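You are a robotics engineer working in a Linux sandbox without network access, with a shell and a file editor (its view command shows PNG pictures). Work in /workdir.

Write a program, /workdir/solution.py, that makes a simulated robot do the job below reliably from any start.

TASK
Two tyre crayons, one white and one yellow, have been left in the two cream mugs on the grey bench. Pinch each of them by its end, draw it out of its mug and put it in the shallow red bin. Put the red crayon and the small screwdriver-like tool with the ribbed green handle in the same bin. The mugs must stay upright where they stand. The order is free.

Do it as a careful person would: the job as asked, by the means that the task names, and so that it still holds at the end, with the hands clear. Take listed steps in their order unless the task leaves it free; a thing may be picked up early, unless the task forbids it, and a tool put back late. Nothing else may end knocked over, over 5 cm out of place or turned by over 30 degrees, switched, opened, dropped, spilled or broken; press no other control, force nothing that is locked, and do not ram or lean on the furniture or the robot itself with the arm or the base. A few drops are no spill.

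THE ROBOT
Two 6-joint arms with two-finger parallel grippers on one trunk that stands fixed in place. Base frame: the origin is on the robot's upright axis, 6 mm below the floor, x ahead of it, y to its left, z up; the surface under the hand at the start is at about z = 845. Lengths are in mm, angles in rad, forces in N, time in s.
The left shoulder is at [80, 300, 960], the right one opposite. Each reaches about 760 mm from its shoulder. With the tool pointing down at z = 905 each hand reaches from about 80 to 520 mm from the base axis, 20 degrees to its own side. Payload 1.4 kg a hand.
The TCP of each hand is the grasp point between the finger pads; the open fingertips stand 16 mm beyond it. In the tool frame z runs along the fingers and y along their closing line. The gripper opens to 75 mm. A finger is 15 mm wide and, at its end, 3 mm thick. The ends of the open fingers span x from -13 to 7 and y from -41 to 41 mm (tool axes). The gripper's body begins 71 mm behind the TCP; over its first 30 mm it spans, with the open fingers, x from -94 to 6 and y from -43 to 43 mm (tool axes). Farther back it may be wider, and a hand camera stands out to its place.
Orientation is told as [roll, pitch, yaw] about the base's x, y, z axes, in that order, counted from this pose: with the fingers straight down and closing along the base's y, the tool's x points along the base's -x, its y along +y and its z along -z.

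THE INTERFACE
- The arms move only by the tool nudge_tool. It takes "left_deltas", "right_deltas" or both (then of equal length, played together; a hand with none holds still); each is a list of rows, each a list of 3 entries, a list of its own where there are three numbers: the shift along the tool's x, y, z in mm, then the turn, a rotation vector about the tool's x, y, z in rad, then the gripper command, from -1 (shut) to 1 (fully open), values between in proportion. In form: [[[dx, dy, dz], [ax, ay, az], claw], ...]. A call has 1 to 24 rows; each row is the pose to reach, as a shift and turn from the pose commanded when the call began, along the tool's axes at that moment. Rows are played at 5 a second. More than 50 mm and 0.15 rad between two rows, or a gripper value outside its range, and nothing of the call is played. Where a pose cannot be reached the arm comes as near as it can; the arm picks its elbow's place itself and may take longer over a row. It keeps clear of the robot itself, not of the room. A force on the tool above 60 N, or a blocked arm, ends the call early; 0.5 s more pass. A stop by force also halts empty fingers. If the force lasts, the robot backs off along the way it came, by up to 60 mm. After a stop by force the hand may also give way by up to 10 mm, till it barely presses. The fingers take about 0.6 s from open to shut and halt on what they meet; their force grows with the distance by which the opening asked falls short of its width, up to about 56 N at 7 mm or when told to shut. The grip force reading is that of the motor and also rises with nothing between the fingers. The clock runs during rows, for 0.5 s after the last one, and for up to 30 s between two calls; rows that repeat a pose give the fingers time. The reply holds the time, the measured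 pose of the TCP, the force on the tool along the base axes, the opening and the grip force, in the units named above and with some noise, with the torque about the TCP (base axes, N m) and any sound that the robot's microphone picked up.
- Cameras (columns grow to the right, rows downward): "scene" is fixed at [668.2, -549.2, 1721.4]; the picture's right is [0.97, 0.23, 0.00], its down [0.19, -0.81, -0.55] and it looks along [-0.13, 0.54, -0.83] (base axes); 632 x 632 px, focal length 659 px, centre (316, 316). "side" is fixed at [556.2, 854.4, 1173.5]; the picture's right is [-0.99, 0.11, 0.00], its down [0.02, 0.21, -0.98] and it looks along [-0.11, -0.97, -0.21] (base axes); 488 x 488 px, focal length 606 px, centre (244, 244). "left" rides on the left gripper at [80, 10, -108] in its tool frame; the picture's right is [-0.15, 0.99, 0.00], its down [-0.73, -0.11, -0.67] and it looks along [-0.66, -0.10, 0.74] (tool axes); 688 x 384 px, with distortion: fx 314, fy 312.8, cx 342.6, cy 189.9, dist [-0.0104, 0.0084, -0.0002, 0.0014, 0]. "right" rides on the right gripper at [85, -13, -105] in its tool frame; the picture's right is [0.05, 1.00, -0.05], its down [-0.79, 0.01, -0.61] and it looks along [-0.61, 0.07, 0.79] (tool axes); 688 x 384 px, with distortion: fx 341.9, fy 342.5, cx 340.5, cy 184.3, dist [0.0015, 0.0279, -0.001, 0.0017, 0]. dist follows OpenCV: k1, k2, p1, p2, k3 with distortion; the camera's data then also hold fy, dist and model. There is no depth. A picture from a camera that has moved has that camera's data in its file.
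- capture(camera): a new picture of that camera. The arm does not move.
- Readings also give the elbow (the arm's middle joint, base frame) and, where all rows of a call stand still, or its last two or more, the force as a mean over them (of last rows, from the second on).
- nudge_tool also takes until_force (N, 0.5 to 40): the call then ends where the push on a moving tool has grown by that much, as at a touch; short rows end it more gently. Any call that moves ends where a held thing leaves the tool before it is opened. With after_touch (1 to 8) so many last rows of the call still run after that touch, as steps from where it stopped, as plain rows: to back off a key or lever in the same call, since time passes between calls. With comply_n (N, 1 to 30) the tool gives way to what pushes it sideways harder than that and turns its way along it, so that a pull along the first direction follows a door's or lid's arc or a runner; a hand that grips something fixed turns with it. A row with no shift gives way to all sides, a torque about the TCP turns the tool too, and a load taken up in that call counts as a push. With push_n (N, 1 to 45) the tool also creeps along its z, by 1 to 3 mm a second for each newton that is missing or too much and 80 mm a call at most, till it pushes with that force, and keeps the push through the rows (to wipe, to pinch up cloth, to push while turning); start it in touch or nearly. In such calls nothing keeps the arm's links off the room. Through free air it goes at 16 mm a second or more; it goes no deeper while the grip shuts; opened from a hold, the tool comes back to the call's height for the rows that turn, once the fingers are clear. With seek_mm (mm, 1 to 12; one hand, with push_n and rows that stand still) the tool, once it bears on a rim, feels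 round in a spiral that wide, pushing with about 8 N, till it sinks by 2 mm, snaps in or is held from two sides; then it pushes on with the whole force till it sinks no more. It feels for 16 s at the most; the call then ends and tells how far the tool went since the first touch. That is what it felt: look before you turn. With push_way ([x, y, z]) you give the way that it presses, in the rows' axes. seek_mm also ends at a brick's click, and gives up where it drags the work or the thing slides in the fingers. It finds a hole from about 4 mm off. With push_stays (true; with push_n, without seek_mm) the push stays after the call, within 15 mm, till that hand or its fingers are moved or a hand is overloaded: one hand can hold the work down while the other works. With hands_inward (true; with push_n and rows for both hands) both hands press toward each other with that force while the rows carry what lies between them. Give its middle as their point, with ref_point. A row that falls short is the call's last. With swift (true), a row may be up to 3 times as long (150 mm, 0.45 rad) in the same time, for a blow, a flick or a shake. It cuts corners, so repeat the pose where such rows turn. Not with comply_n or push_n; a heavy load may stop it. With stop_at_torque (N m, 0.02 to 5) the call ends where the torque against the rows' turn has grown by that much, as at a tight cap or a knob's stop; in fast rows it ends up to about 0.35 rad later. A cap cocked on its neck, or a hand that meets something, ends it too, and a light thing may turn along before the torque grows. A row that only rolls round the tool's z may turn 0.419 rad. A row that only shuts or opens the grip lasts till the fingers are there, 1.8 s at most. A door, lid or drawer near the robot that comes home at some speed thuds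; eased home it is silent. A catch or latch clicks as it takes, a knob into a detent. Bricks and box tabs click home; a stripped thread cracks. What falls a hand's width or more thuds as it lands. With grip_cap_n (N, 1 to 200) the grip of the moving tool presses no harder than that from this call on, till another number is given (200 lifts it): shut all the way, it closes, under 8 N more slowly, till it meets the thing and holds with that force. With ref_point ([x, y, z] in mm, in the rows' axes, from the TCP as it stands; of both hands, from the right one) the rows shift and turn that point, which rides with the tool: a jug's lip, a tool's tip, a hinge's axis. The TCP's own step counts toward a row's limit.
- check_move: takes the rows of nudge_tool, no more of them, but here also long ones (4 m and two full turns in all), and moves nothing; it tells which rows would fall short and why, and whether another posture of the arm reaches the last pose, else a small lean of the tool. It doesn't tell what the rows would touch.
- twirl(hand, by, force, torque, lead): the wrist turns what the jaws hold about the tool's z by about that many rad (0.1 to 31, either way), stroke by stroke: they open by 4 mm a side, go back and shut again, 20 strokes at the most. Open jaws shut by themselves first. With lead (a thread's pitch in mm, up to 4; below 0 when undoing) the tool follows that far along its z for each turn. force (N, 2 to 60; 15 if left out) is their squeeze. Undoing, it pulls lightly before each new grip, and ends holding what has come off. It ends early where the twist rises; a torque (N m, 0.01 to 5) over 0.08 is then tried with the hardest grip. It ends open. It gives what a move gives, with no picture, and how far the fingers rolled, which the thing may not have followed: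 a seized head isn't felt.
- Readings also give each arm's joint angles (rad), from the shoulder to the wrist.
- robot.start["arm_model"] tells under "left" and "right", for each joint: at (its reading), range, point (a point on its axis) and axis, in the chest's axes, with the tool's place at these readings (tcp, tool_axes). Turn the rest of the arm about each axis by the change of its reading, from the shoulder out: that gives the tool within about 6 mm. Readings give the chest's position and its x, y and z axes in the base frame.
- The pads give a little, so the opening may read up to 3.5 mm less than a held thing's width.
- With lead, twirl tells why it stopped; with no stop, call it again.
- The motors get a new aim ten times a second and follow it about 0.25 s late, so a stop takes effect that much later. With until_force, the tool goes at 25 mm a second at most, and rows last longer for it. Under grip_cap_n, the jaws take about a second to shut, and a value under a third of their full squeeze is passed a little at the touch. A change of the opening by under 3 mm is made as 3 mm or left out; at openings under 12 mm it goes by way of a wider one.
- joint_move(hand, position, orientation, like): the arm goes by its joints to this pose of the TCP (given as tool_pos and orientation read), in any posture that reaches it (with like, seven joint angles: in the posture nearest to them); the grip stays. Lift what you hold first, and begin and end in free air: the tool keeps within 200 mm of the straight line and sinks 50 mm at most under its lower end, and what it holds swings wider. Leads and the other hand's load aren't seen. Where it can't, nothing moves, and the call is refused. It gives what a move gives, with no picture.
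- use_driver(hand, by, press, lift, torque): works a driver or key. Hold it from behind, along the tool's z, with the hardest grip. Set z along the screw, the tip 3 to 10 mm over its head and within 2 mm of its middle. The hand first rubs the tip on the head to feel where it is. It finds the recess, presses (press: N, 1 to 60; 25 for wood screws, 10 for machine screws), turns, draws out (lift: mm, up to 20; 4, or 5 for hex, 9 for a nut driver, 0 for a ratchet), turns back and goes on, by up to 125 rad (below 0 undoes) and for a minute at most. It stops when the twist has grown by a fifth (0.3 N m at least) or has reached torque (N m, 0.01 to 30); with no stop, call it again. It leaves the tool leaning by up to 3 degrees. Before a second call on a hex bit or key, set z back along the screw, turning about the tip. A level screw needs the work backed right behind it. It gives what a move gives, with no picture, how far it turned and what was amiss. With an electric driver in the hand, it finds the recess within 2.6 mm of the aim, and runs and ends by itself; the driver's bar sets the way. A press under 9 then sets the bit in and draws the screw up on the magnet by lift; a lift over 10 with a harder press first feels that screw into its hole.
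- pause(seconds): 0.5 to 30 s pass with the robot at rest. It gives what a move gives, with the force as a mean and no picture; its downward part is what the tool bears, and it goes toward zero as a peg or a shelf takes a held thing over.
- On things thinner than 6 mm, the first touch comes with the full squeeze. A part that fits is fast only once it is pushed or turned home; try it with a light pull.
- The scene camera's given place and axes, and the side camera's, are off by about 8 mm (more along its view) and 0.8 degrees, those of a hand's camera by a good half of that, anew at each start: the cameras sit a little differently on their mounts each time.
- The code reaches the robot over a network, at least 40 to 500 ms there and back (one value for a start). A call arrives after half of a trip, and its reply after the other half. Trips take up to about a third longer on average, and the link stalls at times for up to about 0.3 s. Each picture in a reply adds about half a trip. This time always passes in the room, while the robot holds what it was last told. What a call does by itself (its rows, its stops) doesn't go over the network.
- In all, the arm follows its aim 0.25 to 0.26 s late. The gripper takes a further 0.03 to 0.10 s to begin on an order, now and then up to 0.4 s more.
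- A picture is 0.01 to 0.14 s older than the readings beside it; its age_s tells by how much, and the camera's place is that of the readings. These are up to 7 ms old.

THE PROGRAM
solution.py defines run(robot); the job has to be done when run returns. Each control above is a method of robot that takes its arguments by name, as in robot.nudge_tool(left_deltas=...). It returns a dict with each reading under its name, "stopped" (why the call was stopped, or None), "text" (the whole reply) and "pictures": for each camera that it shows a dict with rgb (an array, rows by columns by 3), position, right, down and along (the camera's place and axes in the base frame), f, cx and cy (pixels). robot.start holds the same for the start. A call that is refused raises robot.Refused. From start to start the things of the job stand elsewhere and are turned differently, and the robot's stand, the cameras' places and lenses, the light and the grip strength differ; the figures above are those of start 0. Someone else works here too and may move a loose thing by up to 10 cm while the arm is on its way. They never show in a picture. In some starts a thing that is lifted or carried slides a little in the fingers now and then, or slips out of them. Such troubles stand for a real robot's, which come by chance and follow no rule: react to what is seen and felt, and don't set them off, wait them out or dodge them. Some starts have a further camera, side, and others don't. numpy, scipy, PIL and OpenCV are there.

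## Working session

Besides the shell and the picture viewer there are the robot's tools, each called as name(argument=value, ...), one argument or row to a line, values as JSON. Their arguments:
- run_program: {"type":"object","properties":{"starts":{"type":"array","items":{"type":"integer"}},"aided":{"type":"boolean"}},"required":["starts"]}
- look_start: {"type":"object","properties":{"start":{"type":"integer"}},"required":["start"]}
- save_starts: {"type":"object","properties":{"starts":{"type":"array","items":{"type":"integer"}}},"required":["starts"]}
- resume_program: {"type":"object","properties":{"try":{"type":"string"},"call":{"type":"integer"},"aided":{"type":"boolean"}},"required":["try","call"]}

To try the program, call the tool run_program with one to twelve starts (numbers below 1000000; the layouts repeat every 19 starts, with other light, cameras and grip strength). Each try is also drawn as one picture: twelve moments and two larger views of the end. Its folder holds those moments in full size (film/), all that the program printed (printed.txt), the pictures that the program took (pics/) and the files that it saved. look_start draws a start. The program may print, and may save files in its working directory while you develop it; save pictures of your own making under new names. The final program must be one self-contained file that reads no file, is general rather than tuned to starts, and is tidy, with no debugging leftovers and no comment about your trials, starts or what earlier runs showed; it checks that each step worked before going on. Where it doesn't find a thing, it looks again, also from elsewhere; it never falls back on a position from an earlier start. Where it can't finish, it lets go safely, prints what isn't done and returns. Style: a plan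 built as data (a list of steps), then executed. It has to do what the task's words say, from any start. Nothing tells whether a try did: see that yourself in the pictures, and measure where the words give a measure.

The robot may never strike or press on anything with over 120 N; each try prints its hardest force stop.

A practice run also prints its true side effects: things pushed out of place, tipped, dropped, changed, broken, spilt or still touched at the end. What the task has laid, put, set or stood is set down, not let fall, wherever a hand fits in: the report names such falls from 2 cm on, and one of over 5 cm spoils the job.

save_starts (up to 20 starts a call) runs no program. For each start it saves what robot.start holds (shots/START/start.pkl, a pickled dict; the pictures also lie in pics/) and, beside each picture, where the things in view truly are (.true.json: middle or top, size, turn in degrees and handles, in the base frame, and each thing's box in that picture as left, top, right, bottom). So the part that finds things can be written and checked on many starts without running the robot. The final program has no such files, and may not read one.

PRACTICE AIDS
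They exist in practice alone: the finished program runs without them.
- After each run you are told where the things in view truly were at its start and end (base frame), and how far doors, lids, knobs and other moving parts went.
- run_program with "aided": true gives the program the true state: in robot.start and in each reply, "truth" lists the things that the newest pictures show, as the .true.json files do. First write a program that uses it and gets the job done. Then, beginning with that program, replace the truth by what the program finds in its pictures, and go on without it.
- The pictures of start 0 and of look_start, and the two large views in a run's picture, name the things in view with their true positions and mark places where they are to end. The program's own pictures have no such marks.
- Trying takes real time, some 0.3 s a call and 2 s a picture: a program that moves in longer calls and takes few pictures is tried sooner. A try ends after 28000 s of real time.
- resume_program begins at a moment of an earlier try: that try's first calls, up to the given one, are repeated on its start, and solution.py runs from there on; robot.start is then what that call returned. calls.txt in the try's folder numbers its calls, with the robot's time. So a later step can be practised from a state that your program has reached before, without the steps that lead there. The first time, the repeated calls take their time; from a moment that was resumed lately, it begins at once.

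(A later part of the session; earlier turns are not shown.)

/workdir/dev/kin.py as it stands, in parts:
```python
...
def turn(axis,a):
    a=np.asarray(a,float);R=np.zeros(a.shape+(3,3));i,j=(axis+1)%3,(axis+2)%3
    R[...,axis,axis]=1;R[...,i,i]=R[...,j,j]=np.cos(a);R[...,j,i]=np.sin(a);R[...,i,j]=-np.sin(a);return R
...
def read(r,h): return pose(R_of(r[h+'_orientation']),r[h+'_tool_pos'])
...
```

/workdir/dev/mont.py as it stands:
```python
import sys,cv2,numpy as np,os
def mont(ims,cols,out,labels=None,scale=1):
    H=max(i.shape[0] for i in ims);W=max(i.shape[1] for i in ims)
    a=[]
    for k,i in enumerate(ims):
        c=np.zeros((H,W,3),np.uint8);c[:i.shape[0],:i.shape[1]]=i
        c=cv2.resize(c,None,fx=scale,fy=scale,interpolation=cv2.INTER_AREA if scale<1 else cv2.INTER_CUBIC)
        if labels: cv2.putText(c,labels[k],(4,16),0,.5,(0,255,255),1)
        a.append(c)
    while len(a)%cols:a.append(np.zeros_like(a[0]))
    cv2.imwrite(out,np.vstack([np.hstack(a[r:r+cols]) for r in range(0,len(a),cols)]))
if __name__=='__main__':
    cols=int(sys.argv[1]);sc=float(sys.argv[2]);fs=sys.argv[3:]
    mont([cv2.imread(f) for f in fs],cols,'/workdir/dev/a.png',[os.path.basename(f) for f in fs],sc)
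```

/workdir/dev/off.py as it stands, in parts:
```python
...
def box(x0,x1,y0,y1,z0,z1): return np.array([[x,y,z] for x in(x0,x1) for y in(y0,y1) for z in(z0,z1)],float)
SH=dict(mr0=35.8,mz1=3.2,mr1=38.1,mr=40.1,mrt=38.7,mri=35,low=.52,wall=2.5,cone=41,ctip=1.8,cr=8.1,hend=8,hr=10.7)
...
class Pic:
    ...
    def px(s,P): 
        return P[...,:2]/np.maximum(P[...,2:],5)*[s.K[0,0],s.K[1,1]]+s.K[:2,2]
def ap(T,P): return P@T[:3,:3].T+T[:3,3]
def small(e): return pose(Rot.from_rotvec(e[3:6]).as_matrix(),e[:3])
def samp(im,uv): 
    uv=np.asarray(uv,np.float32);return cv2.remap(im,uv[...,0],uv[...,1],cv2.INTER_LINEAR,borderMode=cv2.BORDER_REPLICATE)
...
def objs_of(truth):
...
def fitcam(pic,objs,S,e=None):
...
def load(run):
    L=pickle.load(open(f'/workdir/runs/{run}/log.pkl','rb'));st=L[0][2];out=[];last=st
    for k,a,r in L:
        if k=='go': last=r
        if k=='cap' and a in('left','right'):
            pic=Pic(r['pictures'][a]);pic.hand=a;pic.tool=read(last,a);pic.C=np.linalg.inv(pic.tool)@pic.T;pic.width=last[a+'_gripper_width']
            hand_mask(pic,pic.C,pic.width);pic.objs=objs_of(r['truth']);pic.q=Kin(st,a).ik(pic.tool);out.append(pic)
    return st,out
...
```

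run_program(
  starts=[0],
  aided=true,
)

```text
start 0: the program ran to its end; ended at 108 s after 77 calls; force stops 0; side effects: none; picture: runs/004_start0/film.png
truly, at the start (base frame, mm): tyre crayon middle [516.0, 230.0, 854.0], turned -119.0 degrees; parts bin middle [660.0, 54.0, 870.0], turned -5.0 degrees; tyre crayon middle [593.0, 196.0, 910.0], turned 75.0 degrees; valve core driver middle [716.0, -286.0, 856.0], turned -143.0 degrees; tyre crayon middle [693.0, -108.0, 904.0], turned -96.0 degrees; mug middle [612.0, 189.0, 893.0], turned 10.0 degrees; mug middle [677.0, -110.0, 893.0], turned -160.0 degrees; funnel middle [407.0, -516.0, 908.0], turned 63.0 degrees; brake disc middle [542.0, 530.0, 868.0], turned -106.0 degrees; motor oil bottle middle [657.0, -576.0, 957.0], turned 102.0 degrees; oil filter middle [786.0, 210.0, 892.0], turned -91.0 degrees; lid middle [657.0, -576.0, 1061.0], turned 102.0 degrees
truly, at the end (base frame, mm): tyre crayon middle [516.0, 230.0, 854.0], turned -119.0 degrees; parts bin middle [660.0, 54.0, 870.0], turned -5.0 degrees; tyre crayon middle [593.0, 196.0, 910.0], turned 75.0 degrees; valve core driver middle [716.0, -286.0, 856.0], turned -143.0 degrees; tyre crayon middle [693.0, -108.0, 904.0], turned -96.0 degrees; mug middle [612.0, 189.0, 893.0], turned 10.0 degrees; mug middle [677.0, -110.0, 893.0], turned -160.0 degrees; motor oil bottle middle [657.0, -576.0, 957.0], turned 102.0 degrees; oil can middle [827.0, -462.0, 938.0], turned -73.0 degrees; oil filter middle [840.0, -215.0, 892.0], turned -57.0 degrees; lid middle [657.0, -576.0, 1061.0], turned 102.0 degrees; funnel middle [407.0, -516.0, 908.0], turned 63.0 degrees; oil filter middle [809.0, -112.0, 892.0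], turned -117.0 degrees; oil filter middle [786.0, 210.0, 892.0], turned -91.0 degrees; oil filter middle [825.0, 105.0, 892.0], turned -49.0 degrees; brake disc middle [542.0, 530.0, 868.0], turned -106.0 degrees
-0.012, 0.002] [-1.0, 0.3, 0.5]
0 850 [471.9, -349.8, 861.6] [-0.005, -0.014, 0.002] [2.9, -1.1, 4.7]
0 844 [471.9, -350.3, 861.3] [-0.005, -0.014, 0.0] [6.6, -0.4, 8.7]
0 838 [471.8, -350.3, 861.0] [-0.005, -0.016, 0.002] [7.5, -0.2, 10.6]
0 830 [471.7, -350.4, 860.6] [-0.007, -0.021, 0.0] [6.1, -1.0, 12.9]
0.5 890 [521.2, -349.0, 897.9] [-0.007, -0.511, 0.007] [0.2, 0.4, 1.4]
0.5 880 [521.4, -349.1, 887.1] [-0.007, -0.509, 0.007] [2.2, -0.5, 2.3]
0.5 874 [521.7, -349.1, 880.7] [-0.007, -0.508, 0.007] [-0.3, 1.2, 1.7]
0.5 868 [521.3, -348.8, 874.3] [-0.007, -0.509, 0.007] [0.7, 0.2, 1.9]
0.5 862 [521.2, -349.1, 869.6] [-0.007, -0.509, 0.007] [-0.9, 0.2, 2.0]
0.5 856 [521.6, -348.8, 863.1] [-0.007, -0.512, 0.007] [-0.2, 0.1, 2.6]
0.5 850 [521.7, -349.0, 862.6] [-0.007, -0.512, 0.007] [0.0, 1.0, 6.1]
0.5 844 [521.7, -349.1, 862.2] [-0.007, -0.512, 0.007] [0.1, 1.1, 8.3]
0.5 838 [521.7, -349.2, 861.8] [-0.009, -0.513, 0.007] [0.0, 0.7, 11.5]
0.5 830 [522.0, -349.1, 861.0] [-0.009, -0.518, 0.007] [-2.9, 0.4, 15.1]
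0.85 890 [601.3, -352.1, 896.6] [-0.014, -0.855, 0.007] [-0.1, 0.4, 3.0]
0.85 880 [600.7, -351.9, 887.0] [-0.014, -0.855, 0.007] [0.8, 0.2, 1.4]
0.85 874 [600.8, -352.6, 881.7] [-0.014, -0.857, 0.007] [-0.3, -0.6, 3.2]
0.85 868 [601.1, -352.2, 874.6] [-0.014, -0.855, 0.007] [-0.7, -0.2, 1.4]
0.85 862 [601.7, -352.0, 869.2] [-0.014, -0.859, 0.007] [0.0, 0.2, 2.0]
0.85 856 [601.4, -352.2, 862.7] [-0.014, -0.856, 0.007] [0.4, 0.6, 2.5]
0.85 850 [601.5, -352.1, 862.2] [-0.014, -0.857, 0.007] [-1.9, -0.4, 5.3]
0.85 844 [601.5, -352.7, 861.3] [-0.009, -0.86, 0.005] [-4.4, -0.4, 10.2]
0.85 838 [601.6, -352.2, 861.0] [-0.003, -0.868, 0.004] [-5.7, -0.2, 10.1]
0.85 830 [601.7, -352.3, 860.3] [-0.002, -0.873, 0.004] [-9.1, -0.5, 13.5]
1.05 890 [640.3, -352.7, 897.4] [-0.014, -1.058, 0.007] [-0.4, -0.4, 2.0]
1.05 880 [641.0, -352.8, 887.6] [-0.014, -1.056, 0.007] [-4.1, -0.7, 2.9]
1.05 874 [641.6, -352.2, 882.0] [-0.012, -1.058, 0.007] [1.3, -0.2, 2.4]
1.05 868 [641.4, -352.0, 876.6] [-0.012, -1.058, 0.007] [1.6, -1.0, 2.2]
1.05 862 [641.6, -352.0, 874.7] [-0.014, -1.06, 0.007] [-0.2, -1.1, 4.6]
1.05 856 [641.7, -352.0, 874.4] [-0.014, -1.06, 0.007] [-2.4, -0.8, 7.2]
1.05 850 [641.8, -352.5, 874.1] [-0.014, -1.061, 0.009] [-1.6, -0.5, 10.2]
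1.05 844 [641.9, -352.7, 873.7] [-0.016, -1.061, 0.007] [-1.9, -0.6, 14.0]
1.05 838 [641.9, -352.9, 873.4] [-0.016, -1.061, 0.007] [-3.6, 0.8, 16.5]
1.05 830 [641.9, -353.2, 872.9] [-0.019, -1.063, 0.005] [-8.8, 1.2, 19.4]
```

```bash
cd /workdir && head -18 runs/004_start0/printed.txt; cd dev; python3 -c "
from off import *
L=pickle.load(open('../runs/004_start0/log.pkl','rb'));a=[]
for k,c,r in L:
    if k=='go': last=r
    if k=='cap' and c=='side':
        p=Pic(r['pictures'][c]);T=np.linalg.inv(p.T)@read(last,'left');w=last['left_gripper_width']
        v=np.linalg.inv(T)[:3,3];print(v,w)
        k=3;U,Z=np.meshgrid(np.arange(-150,130,1/k),np.arange(-220,40,1/k))
        P=np.dstack([U,0*U+w/2*np.sign(v[1]),Z]) if abs(v[1])>abs(v[0]) else np.dstack([0*U,U,Z])
        im=samp(p.rgb,p.px(ap(T,P)))[...,::-1];im=(255*(im/255)**.55).astype(np.uint8)
        for x in range(-140,130,20):
            cv2.putText(im,str(x),((x+150)*k-10,775),0,.4,(0,0,255))
            for z in range(-220,40,20): cv2.circle(im,((x+150)*k,(z+220)*k),3 if x==z==0 else 1,(0,0,255),-1);cv2.putText(im,str(z),(0,(z+220)*k),0,.4,(0,0,255))
        a.append(im)
mont(a[:4],2,'a.png')
"
```

```text
[0.574 0.565 0.942 0.89  0.347 0.746]
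[0.568 0.321 1.464 0.61  0.344 2.312]
[ 0.699  0.644  0.876  0.914  0.431 -0.723]
75.0 0.0
56.0 0.1
38.0 0.0
19.0 0.1
0.0 43.0
0 890 [470.0, -350.4, 895.2] [-0.005, -0.011, 0.0] [0.6, 0.2, 0.8]
0 880 [469.4, -350.4, 885.4] [-0.005, -0.012, 0.0] [6.1, -1.1, 2.7]
0 874 [470.0, -350.2, 880.2] [-0.005, -0.012, 0.002] [3.0, -0.8, 2.0]
0 868 [470.1, -350.6, 874.6] [-0.005, -0.012, 0.0] [3.9, 0.4, 2.0]
0 862 [470.2, -350.2, 869.1] [-0.005, -0.012, 0.0] [-0.1, -0.2, 1.4]
0 856 [471.7, -350.2, 863.1] [-0.005, -0.012, 0.002] [-1.0, 0.3, 0.5]
0 850 [471.9, -349.8, 861.6] [-0.005, -0.014, 0.002] [2.9, -1.1, 4.7]
0 844 [471.9, -350.3, 861.3] [-0.005, -0.014, 0.0] [6.6, -0.4, 8.7]
0 838 [471.8, -350.3, 861.0] [-0.005, -0.016, 0.002] [7.5, -0.2, 10.6]
0 830 [471.7, -350.4, 860.6] [-0.007, -0.021, 0.0] [6.1, -1.0, 12.9]
[ -0.29 305.75 -37.13] 75.0
[  1.3  305.65 -37.1 ] 0.0
[-305.45    5.29  -37.89] 75.0
[-305.13    4.9   -39.53] 0.0
```

View /workdir/dev/a.png

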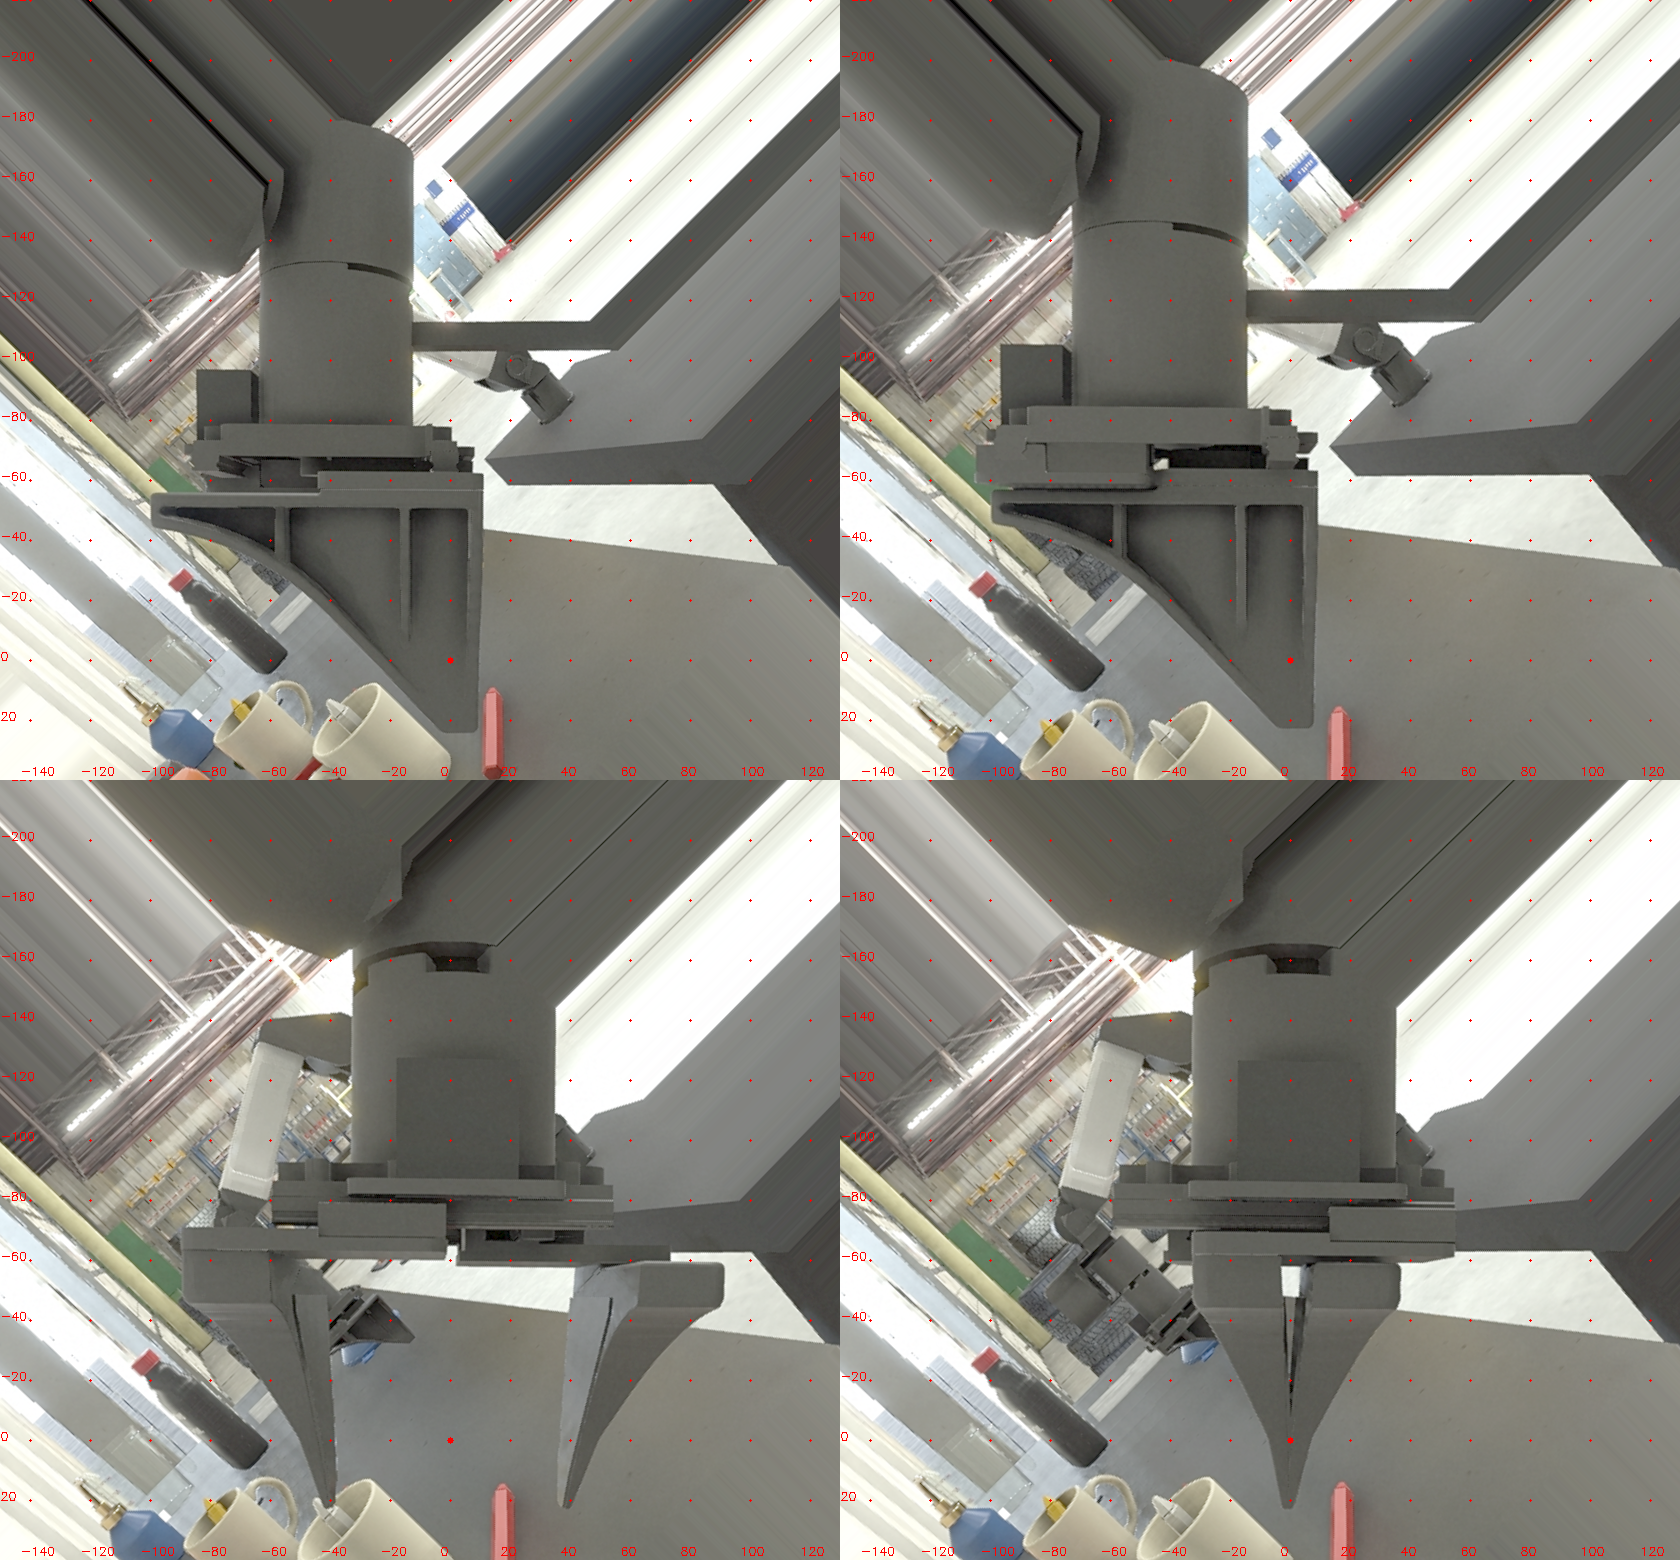

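save_starts(
  starts=[20,21,22,23,24,25,26,27,28,29,30,31,32,33,34,35,36,37,38,39],
)

```text
shots/20: start.pkl, pics/000_scene.true.json, pics/000_right.true.json, pics/000_left.true.json, pics/000_side.true.json
shots/21: start.pkl, pics/000_scene.true.json, pics/000_right.true.json, pics/000_left.true.json, pics/000_side.true.json
shots/22: start.pkl, pics/000_scene.true.json, pics/000_right.true.json, pics/000_left.true.json, pics/000_side.true.json
shots/23: start.pkl, pics/000_scene.true.json, pics/000_right.true.json, pics/000_left.true.json, pics/000_side.true.json
shots/24: start.pkl, pics/000_scene.true.json, pics/000_right.true.json, pics/000_left.true.json, pics/000_side.true.json
shots/25: start.pkl, pics/000_scene.true.json, pics/000_right.true.json, pics/000_left.true.json, pics/000_side.true.json
shots/26: start.pkl, pics/000_scene.true.json, pics/000_right.true.json, pics/000_left.true.json, pics/000_side.true.json
shots/27: start.pkl, pics/000_scene.true.json, pics/000_right.true.json, pics/000_left.true.json, pics/000_side.true.json
shots/28: start.pkl, pics/000_scene.true.json, pics/000_right.true.json, pics/000_left.true.json, pics/000_side.true.json
shots/29: start.pkl, pics/000_scene.true.json, pics/000_right.true.json, pics/000_left.true.json, pics/000_side.true.json
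shots/30: start.pkl, pics/000_scene.true.json, pics/000_right.true.json, pics/000_left.true.json, pics/000_side.true.json
shots/31: start.pkl, pics/000_scene.true.json, pics/000_right.true.json, pics/000_left.true.json, pics/000_side.true.json
shots/32: start.pkl, pics/000_scene.true.json, pics/000_right.true.json, pics/000_left.true.json, pics/000_side.true.json
shots/33: start.pkl, pics/000_scene.true.json, pics/000_right.true.json, pics/000_left.true.json, pics/000_side.true.json
shots/34: start.pkl, pics/000_scene.true.json, pics/000_right.true.json, pics/000_left.true.json, pics/000_side.true.json
shots/35: start.pkl, pics/000_scene.true.json, pics/000_right.true.json, pics/000_left.true.json, pics/000_side.true.json
shots/36: start.pkl, pics/000_scene.true.json, pics/000_right.true.json, pics/000_left.true.json, pics/000_side.true.json
shots/37: start.pkl, pics/000_scene.true.json, pics/000_right.true.json, pics/000_left.true.json, pics/000_side.true.json
shots/38: start.pkl, pics/000_scene.true.json, pics/000_right.true.json, pics/000_left.true.json, pics/000_side.true.json
shots/39: start.pkl, pics/000_scene.true.json, pics/000_right.true.json, pics/000_left.true.json, pics/000_side.true.json
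```

save_starts(
  starts=[40,41,42,43,44,45,46,47,48,49,50,51,52,53,54,55,56,57,58,59],
)

```text
shots/40: start.pkl, pics/000_scene.true.json, pics/000_right.true.json, pics/000_left.true.json, pics/000_side.true.json
shots/41: start.pkl, pics/000_scene.true.json, pics/000_right.true.json, pics/000_left.true.json, pics/000_side.true.json
shots/42: start.pkl, pics/000_scene.true.json, pics/000_right.true.json, pics/000_left.true.json, pics/000_side.true.json
shots/43: start.pkl, pics/000_scene.true.json, pics/000_right.true.json, pics/000_left.true.json, pics/000_side.true.json
shots/44: start.pkl, pics/000_scene.true.json, pics/000_right.true.json, pics/000_left.true.json, pics/000_side.true.json
shots/45: start.pkl, pics/000_scene.true.json, pics/000_right.true.json, pics/000_left.true.json, pics/000_side.true.json
shots/46: start.pkl, pics/000_scene.true.json, pics/000_right.true.json, pics/000_left.true.json, pics/000_side.true.json
shots/47: start.pkl, pics/000_scene.true.json, pics/000_right.true.json, pics/000_left.true.json, pics/000_side.true.json
shots/48: start.pkl, pics/000_scene.true.json, pics/000_right.true.json, pics/000_left.true.json, pics/000_side.true.json
shots/49: start.pkl, pics/000_scene.true.json, pics/000_right.true.json, pics/000_left.true.json, pics/000_side.true.json
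shots/50: start.pkl, pics/000_scene.true.json, pics/000_right.true.json, pics/000_left.true.json, pics/000_side.true.json
shots/51: start.pkl, pics/000_scene.true.json, pics/000_right.true.json, pics/000_left.true.json, pics/000_side.true.json
shots/52: start.pkl, pics/000_scene.true.json, pics/000_right.true.json, pics/000_left.true.json, pics/000_side.true.json
shots/53: start.pkl, pics/000_scene.true.json, pics/000_right.true.json, pics/000_left.true.json, pics/000_side.true.json
shots/54: start.pkl, pics/000_scene.true.json, pics/000_right.true.json, pics/000_left.true.json, pics/000_side.true.json
shots/55: start.pkl, pics/000_scene.true.json, pics/000_right.true.json, pics/000_left.true.json, pics/000_side.true.json
shots/56: start.pkl, pics/000_scene.true.json, pics/000_right.true.json, pics/000_left.true.json, pics/000_side.true.json
shots/57: start.pkl, pics/000_scene.true.json, pics/000_right.true.json, pics/000_left.true.json, pics/000_side.true.json
shots/58: start.pkl, pics/000_scene.true.json, pics/000_right.true.json, pics/000_left.true.json, pics/000_side.true.json
shots/59: start.pkl, pics/000_scene.true.json, pics/000_right.true.json, pics/000_left.true.json, pics/000_side.true.json
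```

```bash
cd /workdir/dev && cat > col.py <<'EOF'
from off import *
import json,glob
def truth(s):
    seen={}
    for f in glob.glob(f'/workdir/shots/{s}/pics/*.true.json'):
        for t in json.load(open(f))['things']: seen[(t['name'],tuple(t['centre']))]=t
    return list(seen.values())
if __name__=='__main__':
  rows={}
  for s in range(60):
    st=pickle.load(open(f'../shots/{s}/start.pkl','rb'));p=Pic(st['pictures']['scene']);tr=truth(s);o=objs_of(tr)
    e,M,r=fitcam(p,o,SH);Ti=np.linalg.inv(p.T@small(e));top=o[0][1][2,3] if o[0][0] in('mug','bin') else [x for x in o if x[0]=='bin'][0][1][2,3]
    G=np.dstack(np.meshgrid(np.arange(400,700,10.),np.arange(-250,300,10.),[top]))
    g=np.log(p.lin+8);bench=np.median(samp(g,p.px(ap(Ti,G))).reshape(-1,3),0)
    def c(P): v=np.median(samp(g,p.px(ap(Ti,np.array(P,float)))[None])[0],0)-bench;return [v.mean(),v[0]-v[1],v[1]-v[2]]
    rows.setdefault('bench',[]).append([np.exp(bench.mean()),bench[0]-bench[1],bench[1]-bench[2]]);rows.setdefault('e',[]).append(e[:3]);rows.setdefault('er',[]).append(np.degrees(e[3:]));rows.setdefault('cam',[]).append(p.T[:3,3])
    for k,T,sz in o:
        v=p.T[:3,3]-T[:3,3];v[2]=0;v/=np.linalg.norm(v)
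        P={'mug':[T[:3,3]+39*turn(2,a)@v+[0,0,z] for a in(-.6,0,.6) for z in(30,60,80)],'bin':ap(T,box(-30,30,-20,20,10,30)),'crayon':ap(T,box(-30,30,-1,1,0,1)),'driver':ap(T,np.array([[x,0,0] for x in range(-55,0,3)]))}[k]
        rows.setdefault(k,[]).append(c(P))
    for t in tr:
        if t['name']=='brake disc':
            P=np.array(t['centre'])+box(-60,60,-90,-70,0,1);u=p.px(ap(Ti,P))
            if (u>0).all() and (u<630).all(): rows.setdefault('disc',[]).append(c(P))
        if t['name']=='oil filter':
            v=c(np.array(t['centre'])+box(-10,10,-10,10,0,30));rows.setdefault('orange' if v[1]>.4 else 'blue' if v[2]<-.3 else 'white' if v[0]>.2 else 'black',[]).append(v)
    for t in json.load(open(f'../shots/{s}/pics/000_scene.true.json'))['things']:
        if t['name']=='tyre crayon' and t['tilt']>30 and 'box' in t:
            b=t['box'];v=g[b[1]:b[3],b[0]:b[2]].reshape(-1,3)-bench;y=v[:,1]-v[:,2]
            if (y>.6).sum()>20: v=np.median(v[y>.6*y.max()],0);rows.setdefault('yellow',[]).append([v.mean(),v[0]-v[1],v[1]-v[2]])
    if 'side' not in st['pictures']: print('no side',s)
  for k,v in rows.items(): print(k,len(v),*np.percentile(v,[0,5,50,95,100],axis=0).T)
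EOF
python3 col.py
```

```text
bench 60 [ 42.92  52.13  80.26 103.22 117.64] [-0.04 -0.02  0.1   0.19  0.22] [-0.06  0.01  0.09  0.17  0.26]
e 60 [-32.05 -13.88   1.2   10.57  19.22] [-34.83 -20.49  -0.69  14.69  18.04] [-25.37 -17.61  -3.54  19.    25.92]
er 60 [-2.95 -1.01 -0.07  1.06  1.24] [-1.29 -1.    0.04  0.84  1.48] [-1.12 -0.8  -0.07  0.83  0.92]
cam 60 [-66.1  120.2  726.65 875.04 942.5 ] [-1244.8   -894.93   475.35   899.85  1403.7 ] [1435.9  1493.74 1669.05 2013.06 2181.  ]
crayon 60 [-0.44 -0.41 -0.11  0.24  0.31] [0.11 0.46 0.91 1.15 1.18] [-0.22 -0.18  0.02  0.3   0.64]
bin 60 [-0.64 -0.59 -0.39 -0.19  0.24] [0.39 0.8  1.02 1.21 1.23] [-0.22 -0.17  0.06  0.33  0.46]
driver 60 [-0.78 -0.59 -0.25  0.04  0.21] [-0.7  -0.65 -0.53 -0.41 -0.05] [-0.07  0.21  0.33  0.45  0.49]
mug 120 [0.13 0.26 0.43 0.64 0.74] [-0.11 -0.06  0.    0.06  0.12] [0.   0.03 0.1  0.17 0.21]
disc 26 [-0.48 -0.41 -0.27 -0.11  0.03] [-0.03  0.09  0.33  0.38  0.42] [-0.03  0.04  0.2   0.32  0.35]
blue 42 [-0.17 -0.11  0.06  0.19  0.21] [-0.84 -0.83 -0.56 -0.42 -0.41] [-0.75 -0.71 -0.63 -0.55 -0.51]
yellow 60 [-0.29 -0.26 -0.03  0.17  0.21] [0.09 0.1  0.18 0.24 0.29] [0.84 0.93 1.32 1.86 1.99]
black 51 [-0.87 -0.82 -0.54  0.14  0.16] [-0.17 -0.11 -0.03  0.05  0.15] [-0.11 -0.07 -0.03  0.05  0.07]
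orange 29 [-0.35 -0.17  0.09  0.24  0.24] [0.5  0.52 0.63 0.72 0.73] [0.48 0.66 0.93 1.68 2.18]
white 1 [0.93 0.93 0.93 0.93 0.93] [-0.07 -0.07 -0.07 -0.07 -0.07] [-0. -0. -0. -0. -0.]
```

```bash
mkdir -p /workdir/dev/src && cd /workdir/dev/src && cat > 10_head.py <<'EOF'
"""Clear three tyre crayons and a valve core driver into the red bin.

The outlines of the things and of the fingers are fitted to every picture, which
tells where the things are and how far the arms' readings are off.  The job itself
is the list of steps that make_plan builds and run executes.

Units are mm, rad and N.  A pose is a 4 x 4 matrix; most functions also take stacks.
"""
import itertools
from dataclasses import dataclass

import cv2
import numpy as np
from scipy import ndimage
from scipy.spatial.transform import Rotation

HANDS = ("left", "right")
X, Y, Z = np.eye(3)
TOOL_DOWN = np.diag([-1.0, 1.0, -1.0])
WORK_AREA = ((220, 900), (-620, 660))   # x and y range of the bench that is searched
START_HEIGHT = 47.0                     # about how far over the bench the hands start


class Trouble(Exception):
    """A step did not work out as planned."""


# ----------------------------------------------------------------------------- geometry

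def pose(rotation=np.eye(3), position=(0, 0, 0)):
    rotation, position = np.asarray(rotation, float), np.asarray(position, float)
    result = np.zeros(np.broadcast_shapes(rotation.shape[:-2], position.shape[:-1]) + (4, 4))
    result[..., :3, :3], result[..., :3, 3], result[..., 3, 3] = rotation, position, 1
    return result


def shift(vector):
    return pose(position=vector)


def turn(axis, angle):
    """Rotation matrices about a unit axis."""
    vector = np.asarray(angle, float)[..., None] * axis
    return Rotation.from_rotvec(vector.reshape(-1, 3)).as_matrix().reshape(vector.shape + (3,))


def turn_about(point, axis, angle):
    return shift(point) @ pose(turn(axis, angle)) @ shift(-point)


def twist(vector):
    """The pose made of a shift and a rotation vector."""
    return pose(cv2.Rodrigues(np.asarray(vector[3:6], float))[0], vector[:3])


def frame(x_axis, y_axis):
    return np.stack(np.broadcast_arrays(x_axis, y_axis, np.cross(x_axis, y_axis)), -1)


def apply(transform, points):
    """Transforms points of shape (..., n, 3)."""
    return points @ np.swapaxes(transform[..., :3, :3], -1, -2) + transform[..., None, :3, 3]


def spot(transform, point):
    """Transforms one point."""
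    return apply(transform, np.asarray(point, float)[..., None, :])[..., 0, :]


def norm(vectors):
    return np.linalg.norm(vectors, axis=-1)


def unit(vectors):
    return vectors / np.maximum(norm(vectors), 1e-9)[..., None]


def ramp(value, low, high):
    return np.clip((value - low) / (high - low), 0, 1)


def grid(*ranges):
    """All combinations of the given values, one to a row."""
    return np.stack(np.meshgrid(*ranges, indexing="ij"), -1).reshape(-1, len(ranges)).astype(float)


inverse = np.linalg.inv


EOF
cat > 20_shapes.py <<'EOF'
# ------------------------------------------------------------------------------- shapes
# A shape has convex parts, given by their corners, from which its outline in a picture
# is drawn, and a distance function for what it hides and what would touch it.

def rings(profile, axis, sides):
    """Corners of a turned body, from (radius, place along the axis) pairs."""
    spokes = turn(axis, np.arange(sides) * 2 * np.pi / sides) @ Y
    return np.concatenate([radius * spokes + place * axis for radius, place in profile])


def box_distance(points, corners):
    beyond = np.maximum(corners.min(0) - points, points - corners.max(0))
    return norm(np.maximum(beyond, 0)) + np.minimum(beyond.max(-1), 0)


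class Mug:
    """Stands on its origin, with the handle toward x."""
    height, floor, lip, wall = 95.0, 6.0, 38.2, 2.0     # lip: middle radius; wall: half of it
    rest, size_spread = 0.0, 0.01
    parts = [rings([(35.6, 0), (38.1, 3), (40.2, 93), (39.6, 94.4), (38.2, 95)], Z, 48)]
    mouth = rings([(lip, height - wall)], Z, 48)
    handle = np.array([[44 + 28 * np.cos(a), 0, 52 + 28 * np.sin(a)]
                       for a in np.linspace(-1.2, 1.2, 9)])

    def distance(self, points):
        x, y, z = np.moveaxis(points, -1, 0)
        radius, level = np.hypot(x, y), np.clip(z, 0, self.height - self.wall)
        side = np.hypot(radius - self.lip + 0.022 * (self.height - level), z - level) - self.wall
        loop = np.hypot(np.hypot(x - 44, z - 52) - 28, y) - 7
        return np.minimum(side, np.maximum(loop, self.lip - x))


class Bin:
    """Stands on its origin, long along x, with the low wall toward -y."""
    length, width, height, low, wall, floor = 76.5, 52.5, 46.5, 24.0, 2.5, 3.0
    rest, size_spread, mouth = 0.0, 0.04, None
    parts = [grid([-length, length], [-width, width], [0, floor]),
             grid([-length, length], [width - wall, width], [0, height]),
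             grid([-length, length], [-width, wall - width], [0, low]),
             grid([-length, wall - length], [-width, width], [0, height]),
             grid([length - wall, length], [-width, width], [0, height])]

    def distance(self, points):
        return np.min([box_distance(points, part) for part in self.parts], 0)

    def room(self, points):
        """How far inside the walls the points are, seen from above."""
        return (np.array([self.length, self.width]) - self.wall - np.abs(points[..., :2])).min(-1)


class Rod:
    """A turned thing with its blunt end at the origin and its point toward x."""
    size_spread, mouth = 0.01, None

    def __init__(self, *profiles):
        self.parts = [rings(profile, X, 16) for profile in profiles]
        self.radii, self.places = np.concatenate(profiles).T
        self.rest, self.body = profiles[0][1]           # radius and length of the thick part
        self.length = self.places[-1]

    def radius(self, place):
        return np.interp(place, self.places, self.radii)

    def distance(self, points):
        side = norm(points[..., 1:]) - self.radius(points[..., 0])
        end = np.abs(points[..., 0] - self.length / 2) - self.length / 2
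        return np.where(end > 0, np.hypot(end, np.maximum(side, 0)), side)

    def beads(self, count=13):
        """Centres and radii of balls that fill it."""
        places = np.linspace(self.rest / 2, self.length - 2, count)
        return places[:, None] * X, self.radius(places)


MUG, BIN = Mug(), Bin()
CRAYON = Rod([(8.1, 0), (8.1, 99), (2.0, 115)])
DRIVER = Rod([(10.7, 0), (10.7, 68)], [(1.7, 68.1), (1.7, 120)])

# A finger is a wedge.  At these places along the tool's z: its thickness, the x of its
# slanting edge, and how far its inner face falls back.  Its straight edge is at FINGER_EDGE.
FINGER_Z = np.array([-62.0, -50.0, -40.0, -30.0, -4.0, 16.0])
FINGER_THICKNESS = np.array([26.0, 26.0, 22.0, 17.5, 7.0, 2.5])
FINGER_SLANT = np.array([-92.0, -92.0, -62.0, -48.0, -23.0, -3.0])
FINGER_GAP = np.array([3.0, 2.8, 2.4, 2.0, 0.9, 0.0])
FINGER_EDGE = 6.5


def finger_corners(z, width):
    """The four corners of the +y finger's cross-sections at z: (..., 4, 3)."""
    inner = width / 2 + np.interp(z, FINGER_Z, FINGER_GAP)
    outer = width / 2 + np.interp(z, FINGER_Z, FINGER_THICKNESS)
    slant, edge = np.interp(z, FINGER_Z, FINGER_SLANT), np.full(np.shape(z), FINGER_EDGE)
    return np.stack([np.stack([x, y, z], -1)
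                     for x, y in ((edge, outer), (edge, inner), (slant, inner), (slant, outer))], -2)


EOF
cat > 50_arm.py <<'EOF'
# --------------------------------------------------------------------------------- arms

class Arm:
    """Kinematics and motion of one arm, in terms of what its motors read.

    A posture is: base yaw, shoulder, elbow, wrist pitch, wrist side tilt, roll.
    """
    FRICTION = np.array([0.004, 0.012, 0.003, 0.002, 0.004, 0.005])    # lag of a moving joint
    LOWEST = np.array([-1.6, -1.3, 0.52, -1.47, -1.4, -2.0])
    HIGHEST = np.array([1.6, 1.9, 2.85, 1.47, 1.4, 2.0])
    REST = np.array([0.0, -0.65, 2.05, 0.95, 0.0, 0.0])
    MAX_WIDTH, MAX_ROWS = 75.0, 24

    def __init__(self, robot, name):
        self.robot, self.name = robot, name
        model, chest = robot.start["arm_model"][name], robot.start["chest position"]
        base, shoulder, _, elbow, pitch, tilt, roll = np.array(model["point"]) + chest
        roll_axis, forearm = np.array(model["axis"][6]), pitch - elbow
        wrist = roll + roll_axis * ((tilt - roll) @ roll_axis)
        self.base = np.array([base[0], base[1], shoulder[2]])
        self.offset = norm(shoulder - self.base)
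        self.links = norm(np.array([elbow - shoulder, forearm, wrist - pitch]))
        self.crook = model["at"][1] + model["at"][3] - np.arctan2(norm(forearm[:2]), forearm[2])
        self.wrist = np.array(model["tool_axes"]) @ (wrist - model["tcp"] - chest)
        self.read(robot.start)
        self.aim, self.opening = self.posture, self.width

    def forward(self, posture):
        yaw, shoulder, elbow, pitch, tilt, roll = np.moveaxis(posture, -1, 0)
        slopes = np.stack([shoulder, shoulder + elbow - self.crook, shoulder + elbow + pitch], -1)
        out, up = self.offset + np.sin(slopes) @ self.links, np.cos(slopes) @ self.links
        wrist = self.base + np.stack([out * np.cos(yaw), out * np.sin(yaw), up], -1)
        rotation = turn(Z, yaw) @ turn(Y, slopes[..., 2]) @ turn(X, tilt) @ turn(Z, roll)
        return pose(rotation, wrist - rotation @ self.wrist)

    def backward(self, tool):
        """The posture for a tool pose; the elbow comes out straight where it is too far."""
        wrist = spot(tool, self.wrist) - self.base
        yaw = np.arctan2(wrist[..., 1], wrist[..., 0])
        rest = turn(Z, -yaw) @ tool[..., :3, :3]
        slope = np.arctan2(rest[..., 0, 2], rest[..., 2, 2]) % (2 * np.pi)
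        tilt = -np.arcsin(np.clip(rest[..., 1, 2], -1, 1))
        roll = np.arctan2(rest[..., 1, 0], rest[..., 1, 1])
        upper, fore, last = self.links
        out = norm(wrist[..., :2]) - self.offset - last * np.sin(slope)
        up = wrist[..., 2] - last * np.cos(slope)
        bend = np.arccos(np.clip((out**2 + up**2 - upper**2 - fore**2) / (2 * upper * fore), -1, 1))
        shoulder = np.arctan2(out, up) - np.arctan2(fore * np.sin(bend), upper + fore * np.cos(bend))
        elbow = bend + self.crook
        return np.stack([yaw, shoulder, elbow, slope - shoulder - elbow, tilt, roll], -1)

    def slack(self, posture):
        """How far the posture is from the nearest joint limit; below 0 it is out of reach."""
        return np.minimum(posture - self.LOWEST, self.HIGHEST - posture).min(-1)

    def read(self, reply):
        rotation = Rotation.from_euler("xyz", reply[f"{self.name}_orientation"]).as_matrix()
        self.posture = self.backward(pose(rotation @ TOOL_DOWN, reply[f"{self.name}_tool_pos"]))
        self.width = reply[f"{self.name}_gripper_width"]
        self.force = np.array(reply[f"{self.name}_force"])

    def play(self, aims, openings=None, **options):
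        """Sends one row for each aim."""
        openings = np.broadcast_to(self.opening if openings is None else openings, len(aims))
        for first in range(0, len(aims), self.MAX_ROWS):
            batch = slice(first, first + self.MAX_ROWS)
            steps = inverse(self.forward(self.aim)) @ self.forward(np.array(aims[batch]))
            rows = [[step[:3, 3].tolist(), Rotation.from_matrix(step[:3, :3]).as_rotvec().tolist(),
                     float(2 * opening / self.MAX_WIDTH - 1)]
                    for step, opening in zip(steps, openings[batch])]
            reply = self.robot.nudge_tool(**{f"{self.name}_deltas": rows}, **options)
            self.read(reply)
            self.aim, self.opening = aims[batch][-1], openings[batch][-1]
            if reply["stopped"] or "out of reach" in reply["text"]:
                self.aim = self.posture
                raise Trouble(f"the {self.name} arm stopped: {reply['stopped'] or 'out of reach'}")

    def anchor(self):
        """Gives the arm an absolute aim where it stands, so that rows count from a known pose."""
        tool, self.aim = self.forward(self.posture), self.posture
        angles = Rotation.from_matrix(tool[:3, :3] @ TOOL_DOWN).as_euler("xyz")
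        self.read(self.robot.joint_move(hand=self.name, position=tool[:3, 3].tolist(),
                                        orientation=angles.tolist()))

    def grip(self, opening, force=200):
        self.play([self.aim] * 2, opening, grip_cap_n=force)

    def follow(self, postures, pace=30.0, opening=None):
        """Moves through the postures at about pace mm a row, leading each joint by its lag."""
        path = np.vstack([self.posture, postures])
        if self.slack(path[1:]).min() < -0.045:
            raise Trouble(f"the {self.name} arm cannot reach that far")
        tools = self.forward(path)
        steps = inverse(tools[:-1]) @ tools[1:]
        lengths = np.maximum(norm(steps[:, :3, 3]), 350 * Rotation.from_matrix(steps[:, :3, :3]).magnitude())
        way = np.concatenate([[0], np.cumsum(lengths + 1e-6)])
        count = int(way[-1] / pace) + 3
        speeds = np.minimum(np.minimum(np.arange(count) + 1, count - np.arange(count)), 3)
        shares = np.concatenate([[0], np.cumsum(speeds)]) / speeds.sum()
        rows = np.stack([np.interp(shares * way[-1], way, joint) for joint in path.T], -1)
        lead, aims = np.clip(self.aim - self.posture, -2 * self.FRICTION, 2 * self.FRICTION), []
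        for before, after in zip(rows, rows[1:]):
            wanted = np.sign(after - before) * self.FRICTION
            lacking = np.where((wanted - lead) * wanted > 0, wanted - lead, 0)
            lead = lead + lacking * ramp(np.abs(after - before), 0, 0.003)
            aims.append(after + lead)
        final = self.opening if opening is None else opening
        self.play(aims, self.opening + (final - self.opening) * shares[1:])


EOF
cd /workdir; cat > dev/exp4.py <<'EOF'
import pickle
LOG=[]
class Rec:
    """development only: records every call"""
    def __init__(s,robot): s.r=robot;s.start=robot.start;s.Refused=robot.Refused;LOG.append(('start',None,robot.start))
    def __getattr__(s,k):
        def f(**kw):
            r=getattr(s.r,k)(**kw);LOG.append((k,kw,r));return r
        return f
def run(robot):
    np.set_printoptions(precision=2,suppress=True,linewidth=170)
    robot=Rec(robot)
    try: main(robot)
    finally: pickle.dump(LOG,open('log.pkl','wb'))
def main(robot):
    arms={h:Arm(robot,h) for h in HANDS}
    def go(a,q,**kw):
        q=np.array(q,float);a.follow(np.linspace(a.posture,q,12)[1:],**kw);print(a.name,'err',(a.forward(a.posture)-a.forward(q))[:3,3],'at',a.forward(q)[:3,3])
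    for h,a in arms.items():
        go(a,a.backward(shift(90*Z)@a.forward(a.posture)));go(a,a.REST);a.anchor();robot.capture(camera=h)
    tr=robot.capture(camera='scene')['truth']
    mugs=sorted([t for t in tr if t['name']=='mug'],key=lambda t:-t['centre'][1])
    for (h,a),m in zip(arms.items(),mugs):
        s=np.array([-1,1,1,1,-1,-1]) if h=='left' else 1
        for q in([.45,-.25,1.65,1.3,0,0],[-.05,.05,1.35,1.42,0,-.3],[.6,.5,.85,1.4,0,.5]):
            go(a,s*np.array(q),opening=3);robot.capture(camera=h)
        c=np.array(m['centre'])-19*turn(Z,np.radians(m['yaw']))[:,0];c[2]=m['foot_top_z'][1]
        az=np.arctan2(*(c-a.base)[1::-1])
        for up,back,t0 in((110,60,0),(50,15,.7)):
            for t in np.arange(t0,1.5,.05):
                q=a.backward(pose(turn(Z,az)@turn(Y,-t)@TOOL_DOWN,c+up*Z-back*turn(Z,az)[:,0]))
                if a.slack(q)>0: break
            go(a,q,opening=40);robot.capture(camera=h)
        T=a.forward(q)
        for d in ([0,0,-5],[0,0,-8],[0,6,-8],[0,6,-5],[-4,0,-5],[-4,0,-5],[-4,-15,-5],[-20,-15,-5]):
            go(a,a.backward(shift(d)@T),pace=6)
        go(a,a.posture-[0,.15,0,0,0,0]);go(a,a.REST)
EOF
cat dev/src/{10,20,50}*.py dev/exp4.py > solution.py
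```

```text
(no output)
```

run_program(
  starts=[6],
  aided=true,
)

```text
start 6: the program ran to its end; ended at 86 s after 49 calls; force stops 0; side effects: none; picture: runs/007_start6/film.png
truly, at the start (base frame, mm): tyre crayon middle [415.0, 347.0, 844.0], turned -134.0 degrees; parts bin middle [556.0, 89.0, 859.0], turned -149.0 degrees; tyre crayon middle [561.0, 282.0, 898.0], turned -75.0 degrees; valve core driver middle [474.0, -175.0, 846.0], turned 14.0 degrees; tyre crayon middle [697.0, -97.0, 899.0], turned 100.0 degrees; mug middle [577.0, 303.0, 883.0], turned 30.0 degrees; mug middle [723.0, -106.0, 883.0], turned 15.0 degrees; funnel middle [477.0, -407.0, 898.0], turned 150.0 degrees; brake disc middle [511.0, 572.0, 858.0], turned -70.0 degrees; motor oil bottle middle [693.0, -465.0, 947.0], turned 142.0 degrees; lid middle [693.0, -465.0, 1051.0], turned 142.0 degrees; shop rag middle [575.0, -655.0, 837.0], its own corners [[700.0, -701.0, 836.0], [699.0, -698.0, 838.0], [461.0, -715.0, 838.0], [460.0, -718.0, 836.0]], 51% lying open; oil can middle [787.0, -302.0, 928.0], turned -57.0 degrees; oil filter middle [802.0, 342.0, 882.0], turned -94.0 degrees; oil filter middle [802.0, 239.0, 882.0], turned -102.0 degrees
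truly, at the end (base frame, mm): tyre crayon middle [415.0, 347.0, 844.0], turned -134.0 degrees; parts bin middle [556.0, 89.0, 859.0], turned -149.0 degrees; tyre crayon middle [561.0, 282.0, 898.0], turned -75.0 degrees; valve core driver middle [474.0, -175.0, 846.0], turned 14.0 degrees; tyre crayon middle [697.0, -97.0, 899.0], turned 100.0 degrees; mug middle [577.0, 303.0, 883.0], turned 30.0 degrees; mug middle [723.0, -106.0, 883.0], turned 15.0 degrees; funnel middle [477.0, -407.0, 898.0], turned 150.0 degrees; brake disc middle [511.0, 572.0, 858.0], turned -70.0 degrees; lid middle [693.0, -465.0, 1051.0], turned 142.0 degrees
left err [-1.2  0.2 -2.3] at [398.7 302.8 975.6]
left err [-1.38 -0.97  2.53] at [ 291.48  299.97 1070.77]
right err [ 0.3 -0.3 -0.4] at [ 397.4 -300.5  974.4]
right err [-1.88  0.83  3.1 ] at [ 291.58 -300.03 1070.9 ]
left err [ 0.99 -0.25 -2.82] at [ 284.01  191.75 1080.52]
left err [ 0.68  1.42 -2.08] at [ 359.42  327.98 1083.18]
left err [ 1.7  -2.52 -0.06] at [ 401.7    40.62 1067.06]
left err [ 0.35  1.82 -2.  ] at [ 500.55  294.28 1040.  ]
left err [-0.35 -0.39 -0.3 ] at [545.55 293.69 980.  ]
left err [-0.75 -0.29 -1.5 ] at [545.55 293.69 975.  ]
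left err [0.65 0.31 1.5 ] at [545.55 293.69 972.  ]
left err [-0.65  1.11 -1.9 ] at [545.55 299.69 972.  ]
left err [-0.75 -0.29 -1.2 ] at [545.55 299.69 975.  ]
left err [ 0.95  0.21 -0.  ] at [541.55 293.69 975.  ]
left err [ 0.55 -0.39  2.2 ] at [541.55 293.69 975.  ]
left err [-1.85 -0.99 -0.9 ] at [541.55 278.69 975.  ]
left err [ 0.35 -0.29  0.6 ] at [525.55 278.69 975.  ]
left err [-0.58  0.31 -0.53] at [ 518.58  278.79 1042.13]
left err [ 0.42 -0.57  3.43] at [ 291.48  299.97 1070.77]
right err [-0.55  1.45 -2.73] at [ 284.15 -191.75 1080.63]
right err [ 0.14 -0.98 -2.49] at [ 359.56 -328.02 1083.29]
right err [ 0.98  1.05 -0.25] at [ 401.82  -40.65 1067.15]
right err [ 1.73 -2.2  -7.2 ] at [ 647.07 -127.8  1040.  ]
right err [0.75 0.04 1.6 ] at [ 690.25 -115.14  980.  ]
right err [-0.95  0.14 -4.6 ] at [ 690.25 -115.14  975.  ]
right err [-0.45 -1.06 -1.9 ] at [ 690.25 -115.14  972.  ]
right err [0.65 0.44 0.4 ] at [ 690.25 -109.14  972.  ]
right err [ 0.65  0.74 -1.4 ] at [ 690.25 -109.14  975.  ]
right err [-1.25  0.54 -2.3 ] at [ 686.25 -115.14  975.  ]
right err [ 0.25 -1.66  4.7 ] at [ 686.25 -115.14  975.  ]
right err [-0.45 -0.16 -2.2 ] at [ 686.25 -130.14  975.  ]
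right err [-0.05  1.14 -2.  ] at [ 670.25 -130.14  975.  ]
right err [-0.1   0.25 -0.97] at [ 661.7  -131.35 1064.57]
right err [-0.38 -1.67  4.5 ] at [ 291.58 -300.03 1070.9 ]
```

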